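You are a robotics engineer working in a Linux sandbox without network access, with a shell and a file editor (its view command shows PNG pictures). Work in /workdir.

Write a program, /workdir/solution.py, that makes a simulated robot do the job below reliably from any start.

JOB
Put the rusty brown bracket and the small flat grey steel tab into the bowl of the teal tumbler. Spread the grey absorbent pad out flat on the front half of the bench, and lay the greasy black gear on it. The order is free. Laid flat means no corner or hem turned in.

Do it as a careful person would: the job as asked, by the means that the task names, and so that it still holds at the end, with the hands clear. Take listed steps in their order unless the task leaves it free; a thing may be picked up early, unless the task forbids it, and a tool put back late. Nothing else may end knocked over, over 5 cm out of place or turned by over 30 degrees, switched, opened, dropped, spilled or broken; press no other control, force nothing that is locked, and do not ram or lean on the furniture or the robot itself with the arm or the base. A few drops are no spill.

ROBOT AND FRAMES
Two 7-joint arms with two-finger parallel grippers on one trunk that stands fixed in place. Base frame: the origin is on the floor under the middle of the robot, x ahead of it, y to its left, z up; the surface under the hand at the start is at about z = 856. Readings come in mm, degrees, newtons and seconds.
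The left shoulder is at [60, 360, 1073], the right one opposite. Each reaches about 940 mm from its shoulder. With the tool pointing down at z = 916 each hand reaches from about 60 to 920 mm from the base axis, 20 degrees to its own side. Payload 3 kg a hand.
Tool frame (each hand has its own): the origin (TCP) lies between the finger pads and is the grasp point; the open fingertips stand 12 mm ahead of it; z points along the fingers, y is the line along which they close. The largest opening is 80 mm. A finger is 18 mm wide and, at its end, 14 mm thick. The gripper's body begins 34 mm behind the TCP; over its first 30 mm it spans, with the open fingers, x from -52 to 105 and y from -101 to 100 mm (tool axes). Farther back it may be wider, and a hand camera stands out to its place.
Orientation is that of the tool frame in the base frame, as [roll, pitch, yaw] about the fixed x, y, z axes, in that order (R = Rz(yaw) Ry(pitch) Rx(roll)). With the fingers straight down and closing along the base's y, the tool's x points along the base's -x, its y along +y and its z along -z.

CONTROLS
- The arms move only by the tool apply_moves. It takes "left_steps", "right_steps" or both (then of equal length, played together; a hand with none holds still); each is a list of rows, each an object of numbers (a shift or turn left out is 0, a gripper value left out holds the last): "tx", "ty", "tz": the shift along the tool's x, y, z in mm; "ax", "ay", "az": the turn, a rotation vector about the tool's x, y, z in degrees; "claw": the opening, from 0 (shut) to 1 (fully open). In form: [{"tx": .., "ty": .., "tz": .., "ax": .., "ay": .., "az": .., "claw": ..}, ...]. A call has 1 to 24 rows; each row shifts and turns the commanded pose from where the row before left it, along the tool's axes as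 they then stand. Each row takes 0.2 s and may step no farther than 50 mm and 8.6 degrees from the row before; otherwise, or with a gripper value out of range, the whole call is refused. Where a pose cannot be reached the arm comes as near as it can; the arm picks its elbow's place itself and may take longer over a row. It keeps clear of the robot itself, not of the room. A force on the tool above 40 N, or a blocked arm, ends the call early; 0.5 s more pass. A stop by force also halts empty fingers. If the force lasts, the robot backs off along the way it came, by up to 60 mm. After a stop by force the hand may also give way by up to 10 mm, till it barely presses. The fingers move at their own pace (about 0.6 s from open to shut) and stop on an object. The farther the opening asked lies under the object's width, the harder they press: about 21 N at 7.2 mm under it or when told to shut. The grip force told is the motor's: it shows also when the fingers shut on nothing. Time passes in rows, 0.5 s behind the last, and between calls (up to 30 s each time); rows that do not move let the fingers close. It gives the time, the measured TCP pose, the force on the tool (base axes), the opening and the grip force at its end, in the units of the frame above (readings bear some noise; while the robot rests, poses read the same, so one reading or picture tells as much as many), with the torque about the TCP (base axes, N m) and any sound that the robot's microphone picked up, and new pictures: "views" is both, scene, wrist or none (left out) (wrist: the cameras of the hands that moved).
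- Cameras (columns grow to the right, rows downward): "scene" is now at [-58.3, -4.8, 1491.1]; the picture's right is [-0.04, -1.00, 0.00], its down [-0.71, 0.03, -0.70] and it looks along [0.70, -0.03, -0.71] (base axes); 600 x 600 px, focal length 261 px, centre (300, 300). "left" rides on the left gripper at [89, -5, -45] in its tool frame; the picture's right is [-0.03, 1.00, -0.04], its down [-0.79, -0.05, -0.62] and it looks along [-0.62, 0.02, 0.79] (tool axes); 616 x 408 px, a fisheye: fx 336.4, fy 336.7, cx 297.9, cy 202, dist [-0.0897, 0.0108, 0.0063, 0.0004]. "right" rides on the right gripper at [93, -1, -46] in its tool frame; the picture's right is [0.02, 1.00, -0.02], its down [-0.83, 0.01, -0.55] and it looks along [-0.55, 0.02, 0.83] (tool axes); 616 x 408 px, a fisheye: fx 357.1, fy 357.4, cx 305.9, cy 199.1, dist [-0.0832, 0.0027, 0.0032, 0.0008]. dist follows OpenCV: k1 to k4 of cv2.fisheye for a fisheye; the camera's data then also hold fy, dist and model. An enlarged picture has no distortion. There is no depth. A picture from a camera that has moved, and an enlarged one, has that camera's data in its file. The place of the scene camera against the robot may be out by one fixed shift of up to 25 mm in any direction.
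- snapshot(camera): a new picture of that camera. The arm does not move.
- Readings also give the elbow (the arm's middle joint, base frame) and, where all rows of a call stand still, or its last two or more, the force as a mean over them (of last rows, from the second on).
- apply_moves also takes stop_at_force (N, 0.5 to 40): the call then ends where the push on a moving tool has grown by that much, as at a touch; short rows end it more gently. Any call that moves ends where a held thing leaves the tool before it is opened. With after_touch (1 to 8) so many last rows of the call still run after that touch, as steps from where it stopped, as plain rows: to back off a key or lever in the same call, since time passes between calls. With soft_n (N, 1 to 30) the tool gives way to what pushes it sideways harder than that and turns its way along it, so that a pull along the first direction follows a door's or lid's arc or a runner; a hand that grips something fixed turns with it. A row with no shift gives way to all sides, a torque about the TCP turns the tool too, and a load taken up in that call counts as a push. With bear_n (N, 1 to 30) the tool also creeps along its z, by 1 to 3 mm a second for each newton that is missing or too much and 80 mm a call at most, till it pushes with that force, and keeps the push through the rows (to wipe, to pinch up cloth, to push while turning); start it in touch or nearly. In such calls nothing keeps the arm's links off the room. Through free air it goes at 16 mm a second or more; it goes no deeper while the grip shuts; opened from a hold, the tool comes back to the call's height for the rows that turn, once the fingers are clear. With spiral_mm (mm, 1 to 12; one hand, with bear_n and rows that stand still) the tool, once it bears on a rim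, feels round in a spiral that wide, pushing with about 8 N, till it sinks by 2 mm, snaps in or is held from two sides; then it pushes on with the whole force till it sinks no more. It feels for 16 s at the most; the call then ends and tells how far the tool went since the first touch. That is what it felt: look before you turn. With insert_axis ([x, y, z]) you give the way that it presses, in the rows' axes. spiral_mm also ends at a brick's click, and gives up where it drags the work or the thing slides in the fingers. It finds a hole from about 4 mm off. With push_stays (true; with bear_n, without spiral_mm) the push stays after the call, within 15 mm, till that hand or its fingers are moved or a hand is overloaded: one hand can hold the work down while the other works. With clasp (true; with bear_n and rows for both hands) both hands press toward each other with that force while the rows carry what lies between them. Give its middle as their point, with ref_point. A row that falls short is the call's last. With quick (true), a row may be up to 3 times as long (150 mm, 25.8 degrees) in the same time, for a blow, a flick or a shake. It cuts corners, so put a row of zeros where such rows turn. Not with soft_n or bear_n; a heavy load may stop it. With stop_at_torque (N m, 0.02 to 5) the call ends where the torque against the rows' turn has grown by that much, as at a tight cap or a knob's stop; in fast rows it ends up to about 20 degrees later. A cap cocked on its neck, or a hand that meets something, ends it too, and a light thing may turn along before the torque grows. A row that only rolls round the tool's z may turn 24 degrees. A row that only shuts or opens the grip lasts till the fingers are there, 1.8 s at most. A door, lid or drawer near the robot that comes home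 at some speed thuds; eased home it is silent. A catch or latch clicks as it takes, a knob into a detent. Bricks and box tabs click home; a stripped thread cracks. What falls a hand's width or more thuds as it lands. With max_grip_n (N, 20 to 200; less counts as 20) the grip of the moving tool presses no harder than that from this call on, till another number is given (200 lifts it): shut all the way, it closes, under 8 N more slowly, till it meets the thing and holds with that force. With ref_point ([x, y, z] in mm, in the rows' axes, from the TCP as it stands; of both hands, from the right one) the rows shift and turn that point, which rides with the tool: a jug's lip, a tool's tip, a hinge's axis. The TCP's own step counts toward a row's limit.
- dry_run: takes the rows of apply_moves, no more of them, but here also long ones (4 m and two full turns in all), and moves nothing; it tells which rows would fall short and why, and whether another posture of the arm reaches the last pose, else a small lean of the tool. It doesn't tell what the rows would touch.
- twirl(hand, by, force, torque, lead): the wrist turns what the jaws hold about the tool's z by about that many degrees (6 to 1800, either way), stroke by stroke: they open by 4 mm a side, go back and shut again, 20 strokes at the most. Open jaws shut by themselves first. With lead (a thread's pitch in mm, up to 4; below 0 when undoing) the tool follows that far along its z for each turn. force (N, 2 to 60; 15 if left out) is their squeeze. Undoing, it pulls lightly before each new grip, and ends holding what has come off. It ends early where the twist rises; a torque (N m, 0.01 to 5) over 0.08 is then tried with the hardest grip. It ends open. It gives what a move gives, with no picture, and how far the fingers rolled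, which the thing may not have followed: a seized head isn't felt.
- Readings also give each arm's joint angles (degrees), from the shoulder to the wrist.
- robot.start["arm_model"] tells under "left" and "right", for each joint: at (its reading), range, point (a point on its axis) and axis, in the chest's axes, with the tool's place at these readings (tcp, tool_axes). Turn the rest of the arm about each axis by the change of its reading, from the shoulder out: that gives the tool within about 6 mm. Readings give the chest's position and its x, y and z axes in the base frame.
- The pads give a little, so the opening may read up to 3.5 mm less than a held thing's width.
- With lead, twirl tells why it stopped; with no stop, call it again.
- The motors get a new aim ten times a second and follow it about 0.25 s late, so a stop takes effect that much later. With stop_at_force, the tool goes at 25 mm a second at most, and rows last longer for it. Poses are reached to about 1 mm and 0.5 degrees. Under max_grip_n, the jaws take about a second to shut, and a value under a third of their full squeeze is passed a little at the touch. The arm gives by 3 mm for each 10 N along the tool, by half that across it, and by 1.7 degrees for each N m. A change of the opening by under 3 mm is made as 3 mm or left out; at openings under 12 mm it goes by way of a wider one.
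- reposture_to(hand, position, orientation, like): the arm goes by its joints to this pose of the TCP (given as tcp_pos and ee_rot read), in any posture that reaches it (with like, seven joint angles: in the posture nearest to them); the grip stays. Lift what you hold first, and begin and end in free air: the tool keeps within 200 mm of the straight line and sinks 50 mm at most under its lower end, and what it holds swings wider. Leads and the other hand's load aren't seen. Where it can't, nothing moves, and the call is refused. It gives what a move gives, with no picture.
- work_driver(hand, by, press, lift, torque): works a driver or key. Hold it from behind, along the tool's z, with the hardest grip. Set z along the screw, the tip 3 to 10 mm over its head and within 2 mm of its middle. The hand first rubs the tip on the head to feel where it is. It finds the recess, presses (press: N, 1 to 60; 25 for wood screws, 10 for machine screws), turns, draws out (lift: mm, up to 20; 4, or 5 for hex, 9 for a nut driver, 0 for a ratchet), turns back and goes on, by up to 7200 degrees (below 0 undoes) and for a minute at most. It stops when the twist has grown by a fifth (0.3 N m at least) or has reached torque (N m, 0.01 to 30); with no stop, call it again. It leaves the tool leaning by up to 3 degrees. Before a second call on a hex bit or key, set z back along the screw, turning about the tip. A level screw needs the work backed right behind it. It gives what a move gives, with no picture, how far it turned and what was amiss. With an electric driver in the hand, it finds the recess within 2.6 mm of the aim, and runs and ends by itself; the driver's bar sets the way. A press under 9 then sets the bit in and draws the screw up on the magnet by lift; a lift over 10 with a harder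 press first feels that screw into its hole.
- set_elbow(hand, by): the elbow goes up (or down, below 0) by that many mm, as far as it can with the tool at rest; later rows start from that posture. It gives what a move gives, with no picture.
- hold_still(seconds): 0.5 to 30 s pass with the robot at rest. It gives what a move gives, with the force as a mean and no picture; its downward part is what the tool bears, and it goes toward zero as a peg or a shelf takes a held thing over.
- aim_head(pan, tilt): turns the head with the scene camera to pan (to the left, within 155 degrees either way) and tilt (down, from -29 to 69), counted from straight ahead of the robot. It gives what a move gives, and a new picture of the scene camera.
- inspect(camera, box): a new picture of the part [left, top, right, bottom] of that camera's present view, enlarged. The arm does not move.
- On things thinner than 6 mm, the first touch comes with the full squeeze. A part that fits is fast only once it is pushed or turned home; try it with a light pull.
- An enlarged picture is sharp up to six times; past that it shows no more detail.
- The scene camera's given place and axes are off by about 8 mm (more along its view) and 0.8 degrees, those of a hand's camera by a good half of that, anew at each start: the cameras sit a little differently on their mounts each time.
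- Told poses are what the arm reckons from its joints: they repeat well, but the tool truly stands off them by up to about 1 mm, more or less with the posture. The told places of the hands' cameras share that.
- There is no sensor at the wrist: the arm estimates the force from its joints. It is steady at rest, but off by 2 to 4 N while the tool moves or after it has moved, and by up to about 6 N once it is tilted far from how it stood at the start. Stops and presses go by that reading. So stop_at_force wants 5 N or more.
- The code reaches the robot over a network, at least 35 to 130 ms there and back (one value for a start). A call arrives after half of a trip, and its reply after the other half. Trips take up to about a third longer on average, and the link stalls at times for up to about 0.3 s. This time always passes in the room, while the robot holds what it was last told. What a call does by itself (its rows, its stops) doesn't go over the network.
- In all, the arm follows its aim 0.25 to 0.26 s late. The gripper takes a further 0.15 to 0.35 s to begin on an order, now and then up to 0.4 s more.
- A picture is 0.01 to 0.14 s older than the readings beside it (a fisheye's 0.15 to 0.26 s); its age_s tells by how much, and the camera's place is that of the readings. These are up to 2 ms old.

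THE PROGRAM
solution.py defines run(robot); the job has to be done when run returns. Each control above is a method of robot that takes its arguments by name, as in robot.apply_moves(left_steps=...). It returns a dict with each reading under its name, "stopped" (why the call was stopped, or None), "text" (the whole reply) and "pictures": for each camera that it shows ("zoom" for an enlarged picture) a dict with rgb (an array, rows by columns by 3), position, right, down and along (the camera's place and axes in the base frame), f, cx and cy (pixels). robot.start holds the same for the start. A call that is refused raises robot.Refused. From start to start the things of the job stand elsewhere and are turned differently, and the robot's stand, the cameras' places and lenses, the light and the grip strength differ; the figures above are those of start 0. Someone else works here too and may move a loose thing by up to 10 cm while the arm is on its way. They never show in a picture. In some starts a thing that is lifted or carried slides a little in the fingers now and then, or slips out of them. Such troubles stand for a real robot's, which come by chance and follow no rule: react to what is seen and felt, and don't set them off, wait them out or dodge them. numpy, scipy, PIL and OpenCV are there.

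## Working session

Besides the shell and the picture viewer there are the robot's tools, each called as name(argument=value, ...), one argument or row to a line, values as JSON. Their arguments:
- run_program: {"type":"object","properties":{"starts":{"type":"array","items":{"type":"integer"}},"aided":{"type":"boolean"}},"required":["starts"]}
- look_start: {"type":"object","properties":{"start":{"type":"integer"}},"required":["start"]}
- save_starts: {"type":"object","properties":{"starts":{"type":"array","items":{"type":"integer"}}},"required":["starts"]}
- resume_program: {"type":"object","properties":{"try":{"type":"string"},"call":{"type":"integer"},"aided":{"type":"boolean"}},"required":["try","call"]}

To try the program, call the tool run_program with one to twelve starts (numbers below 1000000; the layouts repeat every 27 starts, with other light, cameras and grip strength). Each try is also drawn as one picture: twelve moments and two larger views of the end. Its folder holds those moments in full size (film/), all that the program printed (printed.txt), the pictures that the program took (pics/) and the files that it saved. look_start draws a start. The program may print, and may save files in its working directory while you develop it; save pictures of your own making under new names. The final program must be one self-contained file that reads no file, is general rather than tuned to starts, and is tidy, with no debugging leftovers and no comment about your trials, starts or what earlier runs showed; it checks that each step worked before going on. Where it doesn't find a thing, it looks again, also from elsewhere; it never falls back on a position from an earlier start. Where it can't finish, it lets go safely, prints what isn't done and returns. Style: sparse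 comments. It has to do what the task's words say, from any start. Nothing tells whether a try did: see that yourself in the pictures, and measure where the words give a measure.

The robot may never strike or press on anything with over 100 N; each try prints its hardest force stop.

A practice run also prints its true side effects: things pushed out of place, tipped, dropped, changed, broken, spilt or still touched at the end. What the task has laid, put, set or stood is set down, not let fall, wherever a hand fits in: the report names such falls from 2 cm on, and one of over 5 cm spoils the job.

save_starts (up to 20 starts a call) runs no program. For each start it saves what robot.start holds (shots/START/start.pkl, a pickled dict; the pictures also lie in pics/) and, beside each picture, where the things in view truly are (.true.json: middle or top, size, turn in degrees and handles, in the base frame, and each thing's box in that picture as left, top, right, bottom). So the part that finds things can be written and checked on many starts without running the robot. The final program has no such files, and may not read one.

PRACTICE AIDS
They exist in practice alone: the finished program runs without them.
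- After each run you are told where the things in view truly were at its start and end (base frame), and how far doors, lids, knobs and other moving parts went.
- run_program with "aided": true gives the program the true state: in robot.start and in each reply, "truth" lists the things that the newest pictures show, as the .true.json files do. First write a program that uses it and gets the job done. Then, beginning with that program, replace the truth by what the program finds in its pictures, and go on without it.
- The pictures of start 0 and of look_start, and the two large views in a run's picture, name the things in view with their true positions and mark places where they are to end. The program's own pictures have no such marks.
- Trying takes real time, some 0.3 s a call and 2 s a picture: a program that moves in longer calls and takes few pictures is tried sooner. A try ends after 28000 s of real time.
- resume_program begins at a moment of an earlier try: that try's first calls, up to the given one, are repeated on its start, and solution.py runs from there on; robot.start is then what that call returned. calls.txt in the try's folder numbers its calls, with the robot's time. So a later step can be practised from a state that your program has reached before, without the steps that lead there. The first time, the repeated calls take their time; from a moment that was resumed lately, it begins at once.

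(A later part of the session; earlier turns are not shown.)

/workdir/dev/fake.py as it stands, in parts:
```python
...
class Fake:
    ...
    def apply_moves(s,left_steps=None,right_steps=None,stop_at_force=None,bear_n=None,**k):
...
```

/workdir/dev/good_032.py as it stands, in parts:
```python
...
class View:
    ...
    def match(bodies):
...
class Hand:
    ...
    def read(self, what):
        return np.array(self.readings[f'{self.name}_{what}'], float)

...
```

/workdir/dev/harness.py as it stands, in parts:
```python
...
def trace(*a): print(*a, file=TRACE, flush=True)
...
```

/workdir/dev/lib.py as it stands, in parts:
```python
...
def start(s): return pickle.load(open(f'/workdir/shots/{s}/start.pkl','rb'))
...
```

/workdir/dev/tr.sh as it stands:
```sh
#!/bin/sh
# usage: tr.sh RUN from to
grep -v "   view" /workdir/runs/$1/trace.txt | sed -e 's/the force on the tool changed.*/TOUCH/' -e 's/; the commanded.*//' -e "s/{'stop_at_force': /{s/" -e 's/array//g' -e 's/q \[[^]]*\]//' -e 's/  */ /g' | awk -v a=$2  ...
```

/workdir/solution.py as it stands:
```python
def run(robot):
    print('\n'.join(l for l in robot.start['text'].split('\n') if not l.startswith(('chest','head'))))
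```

View /workdir/runs/038_start3020/film.png

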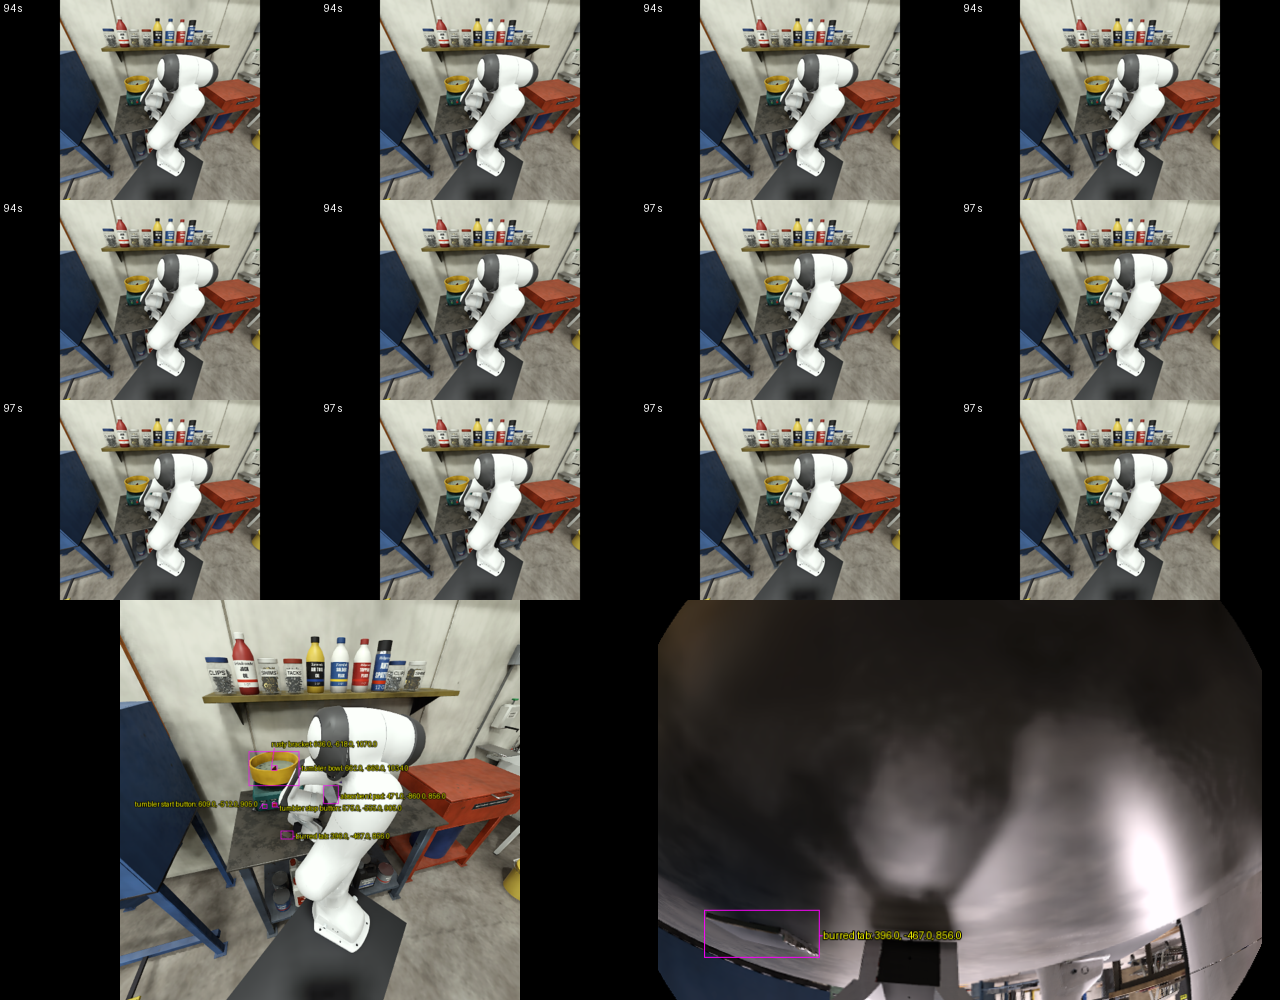

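```bash
cd /workdir; cat > dev/xs.py <<'E'
import numpy as np
from scipy.spatial.transform import Rotation
S={}
def mv(robot,tag,shifts,h='right',**k):
    r=S.get('r',robot.start);R=Rotation.from_euler('xyz',r[h+'_ee_rot'],degrees=True).as_matrix()
    rows=[dict(zip(('tx','ty','tz'),(np.array(s,float)@R).tolist())) for s in shifts]
    if 'bear_n' in k: k['insert_axis']=(-R[2]).tolist()
    try: S['r']=r=robot.apply_moves(**{h+'_steps':rows},**k)
    except robot.Refused as e: print(tag,'REFUSED',e);return
    print(tag,r['time_s'],r[h+'_tcp_pos'],r[h+'_contact_force'],r[h+'_gripper_width'],(r['stopped'] or '')[8:88])
    return r
D=np.array([.92,.39,0]);Z=np.array([0,0,1.]);O=Z*0
E
(cat dev/xs.py; cat <<'E'
def back(robot):
    p=np.array(robot.start['right_tcp_pos'])+6*Z
    mv(robot,' up',[3*Z,3*Z,O]);mv(robot,' home',[(p-S['r']['right_tcp_pos'])/4]*4+[O]);mv(robot,' touch',[-1.5*Z]*12,stop_at_force=6)
def run(robot):
    mv(robot,'lift',[3*Z,3*Z,O]);mv(robot,'air',[10*D]*4+[O])
    back(robot);mv(robot,'bear still',[O]*5,bear_n=6)
    mv(robot,'bear 2',[2*D]*12+[O],bear_n=6)
    back(robot);mv(robot,'bear 5',[5*D]*6+[O],bear_n=6)
    back(robot);mv(robot,'bear 10',[10*D]*4+[O],bear_n=6)
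    back(robot);mv(robot,'bear 10 stop',[10*D]*4+[O],bear_n=6,stop_at_force=15)
E
) > solution.py
```

```text
(no output)
```

resume_program(
  try="035_start3020",
  call=40,
)

```text
start 3020: the program ran to its end; ended at 122 s after 19 calls; force stops 5, the hardest at 82 N; side effects: gear a lies mostly off the cloth; picture: runs/041_start3020/film.png
truly, at the start (base frame, mm): rusty bracket middle [532.0, -435.0, 875.0], turned -10.0 degrees; tumbler bowl top [662.0, -669.0, 1050.0], turned -128.0 degrees; burred tab middle [317.0, -496.0, 856.0], turned -176.0 degrees; absorbent pad middle [471.0, -860.0, 856.0], its own corners [[490.0, -1000.0, 855.0], [611.0, -873.0, 855.0], [454.0, -724.0, 855.0], [332.0, -851.0, 855.0]], 100% lying open; cleaning bench top [233.0, -713.0, 855.0], turned -128.0 degrees; greasy gear middle [57.0, -1049.0, 869.0], turned 18.0 degrees; shim jar middle [690.0, -741.0, 1481.0], turned -132.0 degrees
truly, at the end (base frame, mm): rusty bracket middle [636.0, -618.0, 1070.0], turned -68.0 degrees; tumbler bowl top [662.0, -669.0, 1050.0], turned -128.0 degrees; burred tab middle [396.0, -467.0, 856.0], turned -175.0 degrees; absorbent pad middle [471.0, -860.0, 856.0], its own corners [[490.0, -1000.0, 855.0], [611.0, -873.0, 855.0], [454.0, -724.0, 855.0], [332.0, -851.0, 855.0]], 100% lying open; tumbler stop button middle [575.0, -555.0, 905.0], slid to -0.0 (shut 0.0, open 5.0); tumbler start button middle [609.0, -512.0, 905.0], slid to -0.0 (shut 0.0, open 5.0); tumbler bowl middle [662.0, -669.0, 1034.0], slid to 0.0 (shut -6.0, open 6.0)
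truly, parts that move: tumbler stop button slides from 0 (shut) to 5 (open) mm: -0 at the start, -0 to -0 on the way, -0 at the end; tumbler start button slides from 0 (shut) to 5 (open) mm: -0 at the start, -0 to -0 on the way, -0 at the end; tumbler bowl slides from -6 (shut) to 6 (open) mm: 0 at the start, 0 to 0 on the way, 0 at the end
lift 97.2 [316.2, -491.6, 875.8] [-0.5, -2.1, -1.4] 0.0 
air 98.8 [353.4, -475.2, 875.4] [-1.1, -1.0, -0.5] 0.0 
 up 99.9 [353.2, -475.9, 881.5] [0.0, -0.3, -1.1] 0.0 
 home 101.5 [316.4, -491.4, 875.3] [0.9, -0.2, -0.1] 0.0 
 touch 103.3 [316.6, -491.1, 869.5] [-0.1, 0.2, 0.6] 0.0 in row 6 (right hand): the force on the tool changed by as much as was asked; th
bear still 104.8 [316.6, -491.1, 869.5] [-0.6, 1.7, 3.9] 0.0 
bear 2 105.8 [317.2, -490.8, 869.7] [-0.6, 0.0, -0.1] 0.3 in row 3 (right hand): the force on the tool passed its limit at 42 N (the readi
 up 107.0 [317.4, -491.3, 875.4] [-0.3, 0.4, -1.1] 0.0 
 home 108.5 [316.6, -491.8, 875.4] [-0.3, 0.1, -0.9] 0.0 
 touch 110.2 [316.6, -491.5, 869.5] [-0.8, 0.0, 1.8] 0.0 in row 6 (right hand): the force on the tool passed its limit at 40 N (the readi
bear 5 111.3 [322.4, -489.5, 869.6] [-0.6, -0.6, 0.1] 0.1 in row 3 (right hand): the force on the tool passed its limit at 82 N (the readi
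 up 112.4 [322.7, -490.3, 875.5] [-0.1, 0.1, -1.0] 0.0 
 home 114.0 [316.0, -491.0, 875.4] [0.0, 0.1, -0.4] 0.0 
 touch 115.8 [316.0, -490.6, 869.5] [-0.9, -0.9, 0.9] 0.0 in row 6 (right hand): the force on the tool changed by as much as was asked; th
bear 10 116.7 [317.7, -490.3, 869.7] [-0.8, 0.2, -0.1] 0.0 in row 2 (right hand): the force on the tool passed its limit at 51 N (the readi
 up 117.8 [317.6, -490.2, 875.5] [-0.8, -0.1, -0.3] 0.0 
 home 119.3 [316.1, -491.4, 875.7] [-0.7, 0.3, -0.1] 0.0 
 touch 121.1 [316.0, -491.3, 869.7] [-0.5, -0.8, 0.9] 0.0 in row 6 (right hand): the force on the tool changed by as much as was asked; th
bear 10 stop 122.0 [318.6, -490.8, 869.6] [-0.4, -1.1, 0.7] 0.0 in row 1 (right hand): the force on the tool passed its limit at 54 N (the readi
```

```bash
cd /workdir; cp dev/good_032.py solution.py; cat > dev/touches.py <<'E'
import re,glob,sys,numpy as np
rows={}
for f in sorted(glob.glob('/workdir/runs/0[2-9]*/trace.txt')+glob.glob('/workdir/runs/019*/trace.txt')):
    T=open(f).read()
    if 'measured [' not in T: continue
    L=[l for l in T.split('\n') if re.match(r'[\d.]+ [lr] ',l)]
    for a,b in zip(L,L[1:]):
        m=re.match(r'([\d.]+) ([lr]) (\d+) (\{.*?\})? ?\[([^\]]*)\] \[([^\]]*)\] F \[([^\]]*)\] w ([\d.]+)',a)
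        if not m or 'stop_at_force' not in a or 'stopped in' not in a: continue
        p=[float(x) for x in m[5].split()];yaw,lean=[float(x) for x in m[6].split()];w=float(m[8]);r=np.radians(lean)
        tip=p[2]-12*np.cos(r)-9*abs(np.sin(r))
        if tip>8: continue
        kind='bench' if 50<w<58 else None
        if w<1 and 'bear_n' in b: kind='pad' if p[1]<130 and p[0]>300 else 'part'
        if kind: rows.setdefault((kind,round(lean)),[]).append(round(tip,1))
for k in sorted(rows): print(k,len(rows[k]),'mean %.2f sd %.2f'%(np.mean(rows[k]),np.std(rows[k])),'range',min(rows[k]),max(rows[k]))
E
python dev/touches.py; dev/tr.sh 033_start13 0 400 | grep -B1 -A1 bear_n | cut -c1-170 | sed "s/'insert_axis': \[[^]]*\]//"; grep -h "passed its limit" runs/*/trace.txt | sed 's/q \[[^]]*\]//; s/  */ /g' | cut -c1-230 | head
```

```text
('bench', 0) 58 mean 0.14 sd 0.57 range -1.1 1.4
('pad', -12) 2 mean 1.80 sd 0.50 range 1.3 2.3
('pad', 0) 36 mean 1.60 sd 0.79 range 0.1 3.5
('pad', 12) 2 mean 1.90 sd 0.30 range 1.6 2.2
('part', 0) 8 mean 3.46 sd 0.73 range 2.7 4.9
('part', 12) 1 mean -0.50 sd 0.00 range -0.5 -0.5
('part', 22) 8 mean 2.90 sd 1.18 range 0.0 4.0
98.6 r 17 {s6} [258.4 358. 15.5] [15.2 -0.1] F [-0.9 0.8 0.9] w 0.0 ['stopped in row 9 (right hand): TOUCH
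100.8 r 8 {'bear_n': 6, } [200.2 321.3 15.4] [15.2 0.2] F [-0.1 2.6 6.2] w 0.0 
102.3 r 5 [200. 321.1 85.7] [15.2 -0.1] F [ 0.8 -0.5 -1.1] w 0.0 
--
202.7 r 17 {s6} [337.5 43.5 13.9] [ 0.2 -0.2] F [-1.3 1.1 -0.2] w 0.0 ['stopped in row 9 (right hand): TOUCH
208.0 r 24 {'bear_n': 6, } [105.4 43. 14.1] [ 0.1 -0. ] F [0.9 0.3 6. ] w 0.0 
209.7 r 6 {'bear_n': 6, } [56.8 42.7 13.8] [0.1 0.1] F [-0.3 0.6 5.8] w 0.0 
211.3 r 5 [55.5 43.2 87.3] [ 0.1 -0.1] F [-0.7 -0.5 -0.8] w 0.0 
138.9 l 7 {'bear_n': 5} [249.5 308.4 12.3] [-1.9 0. ] F [ 0.3 0.4 -0.1] w 28.8 ['stops so far: 1, the hardest at 40 N', 'stopped in row 5 (left hand): the force on the tool passed its limit at 40 N (the readings are from after the
354.3 r 17 {'stop_at_force': 6} [156.4 34.5 29.9] [4.8 0.2] F [ 1.4 -1.4 2.4] w 30.8 ['stops so far: 1, the hardest at 40 N', 'stopped in row 12 (right hand): the force on the tool passed its limit at 40 N (the readings are from a
```

```bash
cd /workdir/dev; ls; wc -l src/*.py; cat src/60_motion.py
```

```text
a.png
b1.py
build.sh
c1.py
c1.txt
c2.py
c2.txt
c3.py
c4.py
cov.py
crops.py
d1.py
d2.py
data.py
deploy.sh
e1.py
ed.py
fake.py
g1.py
g2.py
good_026.py
good_027.py
good_032.py
harness.py
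l1.py
lib.py
m1.py
mk.py
moved.py
p1.py
p2.py
rdeploy.sh
resume_tail.py
sheet.py
show.sh
slips.py
sol.py
src
src_dbg
summ.py
t1.py
t2.py
t3.py
t4.py
t5.py
t6.py
t7.py
t8.py
t9.py
touches.py
tr.sh
truth.py
ver.py
w1.py
x1.py
x2.py
x3.py
x4.py
x5.py
x6.py
xbase.py
xs.py
  117 src/10_head.py
  135 src/20_view.py
  134 src/30_room.py
  170 src/40_parts.py
  197 src/50_arm.py
  245 src/60_motion.py
  201 src/65_scout.py
  303 src/70_job.py
 1502 total
# ---------------------------------------------------------------- moving

class Hand:
    """Moves one arm along paths that are clear of the room."""

    TRAVEL_GAP, PLAN_GAP, WORK_GAP = 22, 7, 2

    def __init__(self, name, robot, readings, room):
        self.name, self.robot, self.readings, self.room = name, robot, readings, room
        self.arm = Arm(readings['arm_model'][name], np.array(readings['chest position']))
        self.other = None
        self.parked = False
        self.load = None
        self.dead_ends = 0
        self.yaw = self.arm.pose(self.read('tcp_pos'), bearing(self.axes[:, 1]) - 90)[3]

    def read(self, what):
        return np.array(self.readings[f'{self.name}_{what}'], float)

    @property
    def axes(self):
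        return Rotation.from_euler('xyz', self.read('ee_rot'), degrees=True).as_matrix()

    @property
    def pose(self):
        _, across, along = self.axes.T
        yaw = self.yaw + wrap(bearing(across) - 90 - self.yaw)
        return np.array([*self.read('tcp_pos'), yaw, bearing([-along[2], along @ heading(yaw)])])

    @property
    def opening(self):
        return float(self.read('gripper_width'))

    def body(self, joints=None):
        tips = finger_balls(self.opening)
        if self.load:
            tips = np.vstack([tips, (0, 0, FINGERTIP, self.load.reach)])
        return self.arm.body(self.read('joint angles') if joints is None else joints, tips)

    def call(self, control, **arguments):
        try:
            self.readings.update(control(**arguments))
        except self.robot.Refused as refusal:
            raise Trouble(f'a move was refused: {refusal}') from refusal
        self.yaw, self.parked = self.pose[3], False
        stopped = self.readings['stopped']
        if self.load and not self.holds(self.load):
            self.grip(self.load, 'slipped out of')
        return stopped

    def play(self, rows, **options):
        return self.call(self.robot.apply_moves, **{f'{self.name}_steps': rows}, **options)

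    def move(self, goal, step=45, **options):
        """Goes straight toward the goal; tells why it stopped early, if it did."""
        position, axes, rows = self.read('tcp_pos'), self.axes, []
        for pose in steps_between(self.pose, goal, step):
            spin = Rotation.from_matrix(axes.T @ tool_axes(pose)).as_rotvec(degrees=True)
            values = np.r_[(pose[:3] - position) @ axes, spin].tolist()
            rows.append(dict(zip(('tx', 'ty', 'tz', 'ax', 'ay', 'az'), values)))
            position, axes = pose[:3], tool_axes(pose)
        rows.append({})
        for first in range(0, len(rows), 24):
            stopped = self.play(rows[first:first + 24], **options)
            if stopped:
                return stopped
        return None

    def go(self, goal, step=45, within=5):
        for _ in range(3):
            stopped = self.move(goal, min(step, 25) if self.load else step)
            if stopped:
                raise Trouble(stopped)
            if np.linalg.norm(self.pose - goal) < within:
                return
        raise Trouble(f'the {self.name} hand fell short of its aim')

    def lower(self, goal, slow):
        """Goes down toward the goal, slowly at the end; tells whether it felt something."""
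        if self.pose[2] > goal[2] + slow + 3:
            self.move(shifted(goal, UP * slow), 5, stop_at_force=TOUCH_FORCE + 2)
        return bool(self.move(goal, 1.5, stop_at_force=TOUCH_FORCE))

    def touch(self, pose, within=7):
        """Feels for the surface that the fingertips or their load should meet at this pose."""
        if not self.lower(shifted(pose, -UP * 16), 16 + within) or self.pose[2] > pose[2] + within:
            raise Trouble('the hand did not touch down where expected')

    def set_opening(self, opening):
        self.load = None
        if abs(opening - self.opening) > 3:
            self.play([{'claw': float(opening / FULL_OPENING)}, {}, {}])

    def holds(self, load):
        return max(load.width - 4, 1.5) < self.opening < load.width + 5 and self.read('gripper_force') > 6

    def grip(self, load, failure='was missed by'):
        self.load = None
        for _ in range(2):
            self.play([{'claw': 0}, {}, {}])
            if self.holds(load):
                self.load = load
                return
        self.room.lose(load.name, self.pose)
        if self.opening > 1.5 and self.pose[2] > self.room.z + load.stance[0] + 10:
            self.load = load._replace(width=self.opening)
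            raise Trouble(f'the {load.name} has turned in the fingers')
        self.set_opening(load.opening)
        raise Trouble(f'the {load.name} {failure} the fingers')

    def drag(self, pose, shift):
        """Draws what lies under the shut fingertips along the bench."""
        self.set_opening(0)
        self.go(backed_off(pose, pose[2] + 30), 20, 2)
        self.touch(pose)
        downward = (-UP @ self.axes).tolist()
        stopped = self.move(shifted(self.pose, shift), 10, bear_n=TOUCH_FORCE, insert_axis=downward)
        if stopped:
            raise Trouble(stopped)
        self.withdraw()

    def hover(self, pose):
        return backed_off(pose, self.room.z + HOVER)

    def leeway(self, poses, opening, handled=None, in_bowl=False, from_here=False):
        """The least clearance along a path of close work; below zero if it is out of reach."""
        joints = self.read('joint angles') if from_here else self.arm.posture(poses[0])
        if joints is None or max(map(self.arm.twist, poses)) > (160 if from_here else 145):
            return -np.inf
        least, tips = np.inf, finger_balls(opening)
        for joints in self.arm.follow(joints, steps_along(poses, 25), 2 if from_here else 5):
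            if joints is None:
                return -np.inf
            least = min(least, self.room.gap(self.arm.body(joints, tips), handled, in_bowl))
            if least < 0:
                break
        return least

    def begin(self, poses, opening, handled=None, in_bowl=False):
        """Travels to the start of a path of close work if all of it is clear; tells whether it is."""
        if self.leeway(poses[::-1], opening, handled, in_bowl) < self.PLAN_GAP or not self.travel(poses[0]):
            return False
        if self.leeway(poses, opening, handled, in_bowl, from_here=True) < self.PLAN_GAP:
            self.raise_elbow(20)
        return self.leeway(poses, opening, handled, in_bowl, from_here=True) > self.WORK_GAP

    def begin_drag(self, pose, shift, handled):
        end = shifted(pose, shift)
        return self.begin([self.hover(pose), pose, end, self.hover(end)], 0, handled)

    def route(self, goal):
        """The shortest of some ways to the goal that keeps clear of everything; may be empty."""
        start, joints, last = self.pose, self.read('joint angles'), self.arm.posture(goal)
        other = np.concatenate(self.other.body())

        def gap(angles):
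            body = self.body(angles)
            own = np.concatenate(body)[:, None]
            between = np.linalg.norm(own[..., :3] - other[:, :3], axis=2) - own[..., 3] - other[:, 3]
            return min(self.room.gap(body, self.load and self.load.name), between.min() - 20)

        def is_clear(way):
            poses = steps_along(way, 25)
            if self.load and not on_bench(self.room.bench, way[1:-1, :3], 120).all():
                return False
            for i, angles in enumerate(self.arm.follow(joints, poses)):
                needed = min(self.TRAVEL_GAP, ends[0] + 2 * i, ends[1] + 2 * (len(poses) - 1 - i))
                if angles is None or gap(angles) < needed:
                    return False
            return True

        if last is not None:
            ends = gap(joints) - 4, max(gap(last) - 10, 0)
            for way in detours(start, goal):
                if is_clear(way):
                    return list(way[1:])
        return []

    def find_way(self, goal):
        self.withdraw()
        way = self.route(goal)
        self.dead_ends = 0 if way else self.dead_ends + 1
        if self.dead_ends % 8 == 7:
            raise Trouble(f'the {self.name} arm finds no clear way')
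        for pose in way:
            self.go(pose)
        if way:
            self.raise_elbow(150)
        return bool(way)

    def raise_elbow(self, tolerated):
        """Undoes the sideways drift that the elbow gathers along the way."""
        joints = self.arm.posture(self.pose)
        if joints is not None:
            to_top = self.arm.chain(joints)[2][3] - self.read('elbow')
            if np.linalg.norm(to_top) > tolerated:
                self.call(self.robot.set_elbow, hand=self.name, by=max(float(to_top[2]), 5))

    def travel(self, goal):
        """Goes there by a clear way, with the other arm parked; tells whether there was one."""
        self.other.park()
        return self.find_way(goal)

    def withdraw(self):
        """Comes up from the bench, or up and back out of the bowl."""
        pose, room = self.pose, self.room
        if apart(pose, room.bowl) < BOWL_RADIUS + 40 and pose[2] > room.z + BOWL_FILL and pose[4] > 10:
            gate, over, _ = bowl_way(room, pose, self.load)
            if over[2] > pose[2] + 5:
                self.go(over, 20, 12)
            self.go(at_height(gate, max(gate[2], pose[2])), 30)
        elif pose[2] < room.z + (CARRY if self.load else HOVER) - 12:
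            self.go(self.hover(pose), 20)

    def park(self):
        for angle in np.sign(self.arm.shoulder[1]) * np.array([20, 0, 45, -20, 70]):
            pose = self.arm.pose(self.arm.shoulder + heading(angle) * 320 + UP * 300, angle)
            if not self.parked and self.leeway([pose], FULL_OPENING) > self.PLAN_GAP:
                self.parked = self.find_way(pose)


def detours(start, goal):
    """The straight way, then ways over one or two scattered points, the shortest first."""
    scatter = np.random.default_rng(0)
    ways = [np.array([start, goal])]
    for count, spread in itertools.product((1, 2), np.linspace(20, 160, 90)):
        between = start + (goal - start) * np.sort(scatter.random((count, 5)), 0)
        between[:, :3] += scatter.normal(0, spread, (count, 3))
        between[:, 2] = np.maximum(between[:, 2], min(start[2], goal[2]))
        ways.append(np.vstack([start, between, goal]))
    return sorted(ways, key=lambda way: np.linalg.norm(np.diff(way, axis=0), axis=1).sum() + 30 * len(way))


def bowl_way(room, pose, load):
    """Three poses: before the bowl, over it, and down in it with the palm at the rim.

    The first is over open bench, far from the top's edges and off the tumbler's buttons.
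    """
    crossing = at_height(pose, room.z + BOWL_RIM + (load.reach + 8 if load else 45))
    gate = np.r_[room.bench.world([*BEFORE_BOWL, 0])[:2], crossing[2:]]
    over = shifted(crossing, -15 * heading(pose[3]))
    palm_edge = tool_axes(pose) @ [14.5, 0, -34]
    return [gate, over, at_height(pose, room.z + BOWL_RIM - palm_edge[2])]
```

```bash
cd /workdir/dev; cat src/70_job.py
```

```text
# ---------------------------------------------------------------- the job

# A way to hold a part that lies on a certain face: the fingertips' place and the tool's turns in
# the part's frame, the width held, the opening on approach, and a cost.
Hold = namedtuple('Hold', 'name face tips yaws width opening cost')
HOLDS = [
    Hold('tab', 'flat', (15, 0, 0), [0], 30, 54, 0),
    Hold('tab', 'flat', (-15, 0, 0), [180], 30, 54, 0),
    Hold('gear', 'flat', (0, 0, 15), range(0, 360, 20), 32, 60, 0),
    Hold('bracket', 'leg', (0, -18, 15), [0, 180], 4, 36, 0),
    Hold('bracket', 'leg', (0, -18, 15), [-20, 20, 160, 200], 4, 40, 60),
    Hold('bracket', 'leg', (0, -17, 6), [90, 270], 50, 76, 100),
    Hold('bracket', 'end', (6, -18, 26), [0, 180], 4, 30, 0),
    Hold('bracket', 'end', (-18, 6, 26), [90, 270], 4, 30, 0),
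    Hold('bracket', 'edges', (0, 0, 8), [90, 270], 50, 76, 0),
]

# Where the shut fingertips can bear on a part to slide it.
BEARING_POINTS = {
    ('tab', 'flat'): list(itertools.product((0, 20, -20), (0, 10, -10), [3])),
    ('gear', 'flat'): [(0, 0, 28)],
    ('bracket', 'leg'): [(0, 6, 4), (15, 6, 4), (-15, 6, 4), (0, -18, 40)],
    ('bracket', 'end'): [(-16, -16, 50)],
    ('bracket', 'edges'): [(0, 0, 31), (14, 0, 31), (-14, 0, 31)],
}
LOAD_REACH = {'tab': 43, 'gear': 42, 'bracket': 52}

# A part in the fingers. Reach is the radius of a ball round the fingertips that holds it, middle
# its centre in the tool frame, and stance the tool's height and lean while it rests on the bench.
Load = namedtuple('Load', 'name width opening reach middle stance')

PAD_GOAL_U, PAD_HEM = 155, 7


class Job:
    def __init__(self, robot):
        self.scout = Scout(robot)
        self.room, self.hands = self.scout.room, self.scout.hands
        self.scout.survey()

    # ------------------------------------------------------------ choosing

    def plan_grasp(self, hand, hold, part, yaw, lean):
        pose = tips_at(hand, part.world(hold.tips), part.yaw + yaw, lean)
        middle = (part.origin + UP * BULK[hold.name][1] / 2 - pose[:3]) @ tool_axes(pose)
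        stance = pose[2] - self.room.z, lean
        return pose, Load(hold.name, hold.width, hold.opening, LOAD_REACH[hold.name], middle, stance)

    def hands_for_bowl(self, name):
        """The hands that get the part deepest into the bowl: those that need to lean least."""
        hold = next(hold for hold in HOLDS if hold.name == name)
        leans = [lean_in_bowl(hand, self.plan_grasp(hand, hold, Part(self.room.bowl), 0, 0)[1])
                 for hand in self.hands]
        return [hand for hand, lean in zip(self.hands, leans) if lean <= max(min(leans), 30)]

    def grasps(self, name, part, hands):
        """The ways in which these hands can take the part without touching anything else."""
        options, hopeless = [], set()
        for hand, hold in itertools.product(hands, HOLDS):
            if (hold.name, hold.face) == (name, part.face):
                for yaw, lean in itertools.product(hold.yaws, [0] if name == 'tab' else [0, 12, 22, 30, -12]):
                    pose, load = self.plan_grasp(hand, hold, part, yaw, lean)
                    options.append((hold.cost + 2 * abs(lean) + effort(hand, pose), hand, pose, load))
        for hand, pose, load in cheapest_first(options):
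            if hand in hopeless or hand.leeway([pose, hand.hover(pose)], load.opening, name) < hand.PLAN_GAP:
                continue
            if name == 'gear' or lean_in_bowl(hand, load) < np.inf:
                yield hand, pose, load
            else:
                hopeless.add(hand)

    def in_way_of_pad(self, point, radius):
        pad, bench = self.room.parts.get('pad'), self.room.bench
        if not pad:
            return False
        sides = bench.local(pad.corners())[:, 1]
        return sides.min() - radius < bench.local(point)[1] < sides.max() + radius

    def free_spots(self, name, near):
        """Places on the bench's front half that are away from the other things, the nearest first."""
        others = [part for other, part in self.room.parts.items() if part and other != name]
        spots = [spot for spot in self.room.bench.grid((80, 241), (-480, 481), 40).reshape(-1, 3)
                 if all(apart(spot, other.origin) > 100 + other.size.max() / 2 for other in others)]
        return sorted(spots, key=lambda spot: apart(spot, near))

    # ------------------------------------------------------------ handling

    def slide_clear(self, name, part, takers):
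        """Draws the part under the fingertips to where one of the takers has room to grasp it."""
        options = []
        for hand, yaw, lean, point in itertools.product(
                self.hands, np.arange(0, 360, 15) + self.room.bench.yaw, (0, 12, 22, 35, -12, -30, -45),
                BEARING_POINTS[name, part.face]):
            pose = tips_at(hand, part.world(point) + heading(yaw) * 8 * np.sign(lean), yaw, lean)
            options.append((abs(lean) + 3 * np.hypot(*point[:2]) + effort(hand, pose), hand, pose))
        clear = ((hand, pose) for hand, pose in cheapest_first(options)
                 if hand.leeway([pose, hand.hover(pose)], 0, name) > hand.PLAN_GAP)
        within_reach = list(itertools.islice(clear, 30))
        for spot in self.free_spots(name, part.origin)[:60]:
            moved = Part(spot, part.yaw, face=part.face)
            if apart(spot, part.origin) < 60 or not any(self.grasps(name, moved, takers)):
                continue
            for hand, pose in within_reach:
                if hand.begin_drag(pose, spot - part.origin, name):
                    if self.scout.confirm(name, hand):
                        self.room.lose(name, spot)
                        hand.drag(pose, spot - part.origin)
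                    return
        self.room.lose(name, part.origin)
        raise DeadEnd(f'no hand can get at the {name}')

    def approach(self, name, hands):
        """Brings a hand over the part and checks its place from there. None if it is in the bowl."""
        for _ in range(6):
            part = self.scout.locate(name)
            if self.room.in_bowl(name):
                return None
            for hand, pose, load in self.grasps(name, part, hands):
                if hand.begin([hand.hover(pose), pose], load.opening, name):
                    break
            else:
                self.slide_clear(name, part, hands)
                continue
            seen = self.scout.confirm(name, hand)
            if not seen:
                continue
            pose = np.r_[seen.world(part.local(pose[:3])), pose[3] + wrap(seen.yaw - part.yaw), pose[4]]
            if hand.leeway([hand.hover(pose), pose], load.opening, name, from_here=True) > hand.WORK_GAP:
                return hand, pose, load
        raise Trouble(f'the place of the {name} stayed uncertain')

    def pick(self, name, hands):
        """Returns the hand that holds the part, or None if it turns out to be in the bowl."""
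        grasp = self.approach(name, hands)
        if not grasp:
            return None
        hand, pose, load = grasp
        self.room.lose(name, pose)
        hand.set_opening(load.opening)
        hand.go(backed_off(pose, self.room.z + BULK[name][1] + 34), 20, 2)
        if name == 'tab':
            hand.touch(pose)
        elif hand.lower(pose, 6) and hand.pose[2] > pose[2] + 6:
            raise Trouble('the fingers met something on the way down')
        hand.grip(load)
        hand.go(backed_off(hand.pose, self.room.z + CARRY), 12)
        return hand

    def set_down(self, hand, spots):
        """Sets the load down on the first of these spots that the hand can get to."""
        load = hand.load
        height, lean = load.stance
        for spot, swing in itertools.product(spots, sorted(range(-160, 181, 20), key=abs)):
            pose = hand.arm.pose(spot, hand.yaw + swing, lean)
            pose = at_height(shifted(pose, -tool_axes(pose) @ load.middle), spot[2] + height)
            if hand.begin([at_height(pose, self.room.z + CARRY), pose, hand.hover(pose)], load.opening, load.name):
                self.room.lose(load.name, spot)
                hand.touch(pose, 16)
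                hand.set_opening(load.opening)
                hand.withdraw()
                return
        raise Trouble(f'the hand cannot bring the {load.name} to its place')

    def set_aside(self, hand):
        spots = self.free_spots(hand.load.name, hand.pose)
        self.set_down(hand, [spot for spot in spots if not self.in_way_of_pad(spot, 70)][:30])

    def let_go_safely(self):
        for hand in self.hands:
            try:
                hand.withdraw()
                if hand.load:
                    self.set_aside(hand)
            except Trouble as trouble:
                print(f'While letting go: {trouble}.')

    # ------------------------------------------------------------ the steps

    def put_into_bowl(self, name):
        hand = self.pick(name, self.hands_for_bowl(name))
        if not hand:
            return
        opening = hand.load.width + RELEASE
        for gate, over, inside in ways_into_bowl(hand, hand.load):
            if hand.begin([gate, over, inside], opening, name, in_bowl=True):
                break
        else:
            raise Trouble('there is no clear way into the bowl')
        hand.go(over, 20, 12)
        hand.lower(shifted(inside, -UP * 3), 22)
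        if hand.pose[2] > self.room.z + BOWL_RIM + 8:
            raise Trouble('the hand met something over the bowl')
        spot = np.r_[(hand.pose[:3] + hand.axes @ hand.load.middle)[:2], self.room.z + BOWL_FILL]
        hand.set_opening(opening)
        self.room.parts[name] = Part(spot)
        hand.go(over, 20, 12)
        if not (find_in_bowl(name, self.scout.look_into_bowl(hand), self.room) or self.scout.search_bowl(name)):
            self.room.lose(name, gate)
            raise Trouble(f'the {name} does not show in the bowl')

    def draw_pad_forward(self, pad):
        """Draws the pad by its leading hem, so that it trails out flat."""
        room, bench = self.room, self.room.bench
        shift = heading(bench.yaw) * (PAD_GOAL_U - bench.local(pad.origin)[0])
        inward = bearing(-shift) + wrap(pad.yaw - bench.yaw, 90)
        hem = Frame(pad.origin + heading(inward) * ((pad.corners() - pad.origin) @ heading(inward)).min(), inward)
        options = []
        for hand, lean, swing, aside in itertools.product(
                self.hands, (0, 12, 22, -12), range(-60, 61, 15), (0, 20, -20)):
            pose = tips_at(hand, hem.world([PAD_HEM, aside, 2]), bench.yaw + swing, lean)
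            options.append((2 * abs(lean) + abs(swing) / 2 + 2 * abs(aside) + effort(hand, pose), hand, pose))
        for hand, pose in cheapest_first(options):
            if hand.begin_drag(pose, shift, 'pad'):
                break
        else:
            room.lose('pad', pad.origin)
            raise DeadEnd('no hand can draw the pad forward')
        if not hem_shows(self.scout.look(hand), room, hem):
            room.lose('pad', pad.origin)
            raise Trouble('the pad is no longer where it was')
        room.lose('pad', pad.origin + shift)
        hand.drag(pose, shift)
        for _ in range(3):
            if hem_shows(self.scout.look(hand), room, Frame(hem.origin + shift, inward)):
                break
            hand.set_opening(0)  # working the jaws sheds a pad that has caught on a finger

    def spread_pad(self):
        scout, room = self.scout, self.room
        pad = scout.locate('pad')
        way = room.bench.world([BENCH_DEPTH / 2, room.bench.local(pad.origin)[1], 0])
        views = [scout.look_at(way, 440, swing, -10) for swing in (-20, 20)]
        scout.note('pad', views, pad.origin, 150)
        scout.note('gear', views, way, 300)
        for name, (radius, _) in BULK.items():
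            part = room.parts.get(name)
            if part and not room.in_bowl(name) and self.in_way_of_pad(part.origin, radius + 12):
                hand = self.pick(name, self.hands)
                if hand:
                    self.set_aside(hand)
                    scout.locate(name)
        self.draw_pad_forward(room.parts['pad'])
        scout.locate('pad')

    def lay_gear(self):
        if not self.pad_is_in_front():
            raise DeadEnd('the pad is not ready for the gear')
        middle = self.room.parts['pad'].origin
        self.set_down(self.pick('gear', self.hands), [middle + UP * 3])
        views = [self.scout.look_at(middle, 360, swing, -10) for swing in (-35, 35)]
        for name in ('pad', 'gear'):
            self.room.lose(name, middle)
            self.scout.note(name, views, middle, 180)

    def pad_is_in_front(self):
        pad = self.room.parts.get('pad')
        return (bool(pad) and on_bench(self.room.bench, pad.corners()).all()
                and self.room.bench.local(pad.corners())[:, 0].max() < BENCH_DEPTH / 2)

    def gear_is_on_pad(self):
        pad, gear = self.room.parts.get('pad'), self.room.parts.get('gear')
        return bool(pad and gear) and np.all(np.abs(pad.local(gear.origin)[:2]) < pad.size / 2 - BULK['gear'][0])

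    def persist(self, aim, step, is_done):
        for _ in range(7):
            if is_done():
                return
            try:
                step()
            except Trouble as trouble:
                print(f'Setback ({aim}): {trouble}.')
                self.let_go_safely()
                if isinstance(trouble, DeadEnd):
                    return

    def park(self):
        for hand in self.hands:
            hand.park()

    def work(self):
        """Does what it can, and returns what is left undone."""
        room = self.room
        steps = [
            ('bracket in the bowl', lambda: self.put_into_bowl('bracket'), lambda: room.in_bowl('bracket')),
            ('tab in the bowl', lambda: self.put_into_bowl('tab'), lambda: room.in_bowl('tab')),
            ('pad on the front half', self.spread_pad, self.pad_is_in_front),
            ('gear on the pad', self.lay_gear, self.gear_is_on_pad),
            ('hands clear', self.park, lambda: all(hand.parked for hand in self.hands))]
        for step in steps * 2:
            self.persist(*step)
        undone = [aim for aim, _, is_done in steps if not is_done()]
        if room.parts.get('pad') and room.parts['pad'].face != 'flat':
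            undone.append('pad flat, with no corner or hem turned in')
        return undone


def run(robot):
    try:
        undone = Job(robot).work()
    except Trouble as trouble:
        print(f'The job is not done: {trouble}.')
        return
    print(f"Not done: {', '.join(undone)}." if undone else 'The job is done.')
```

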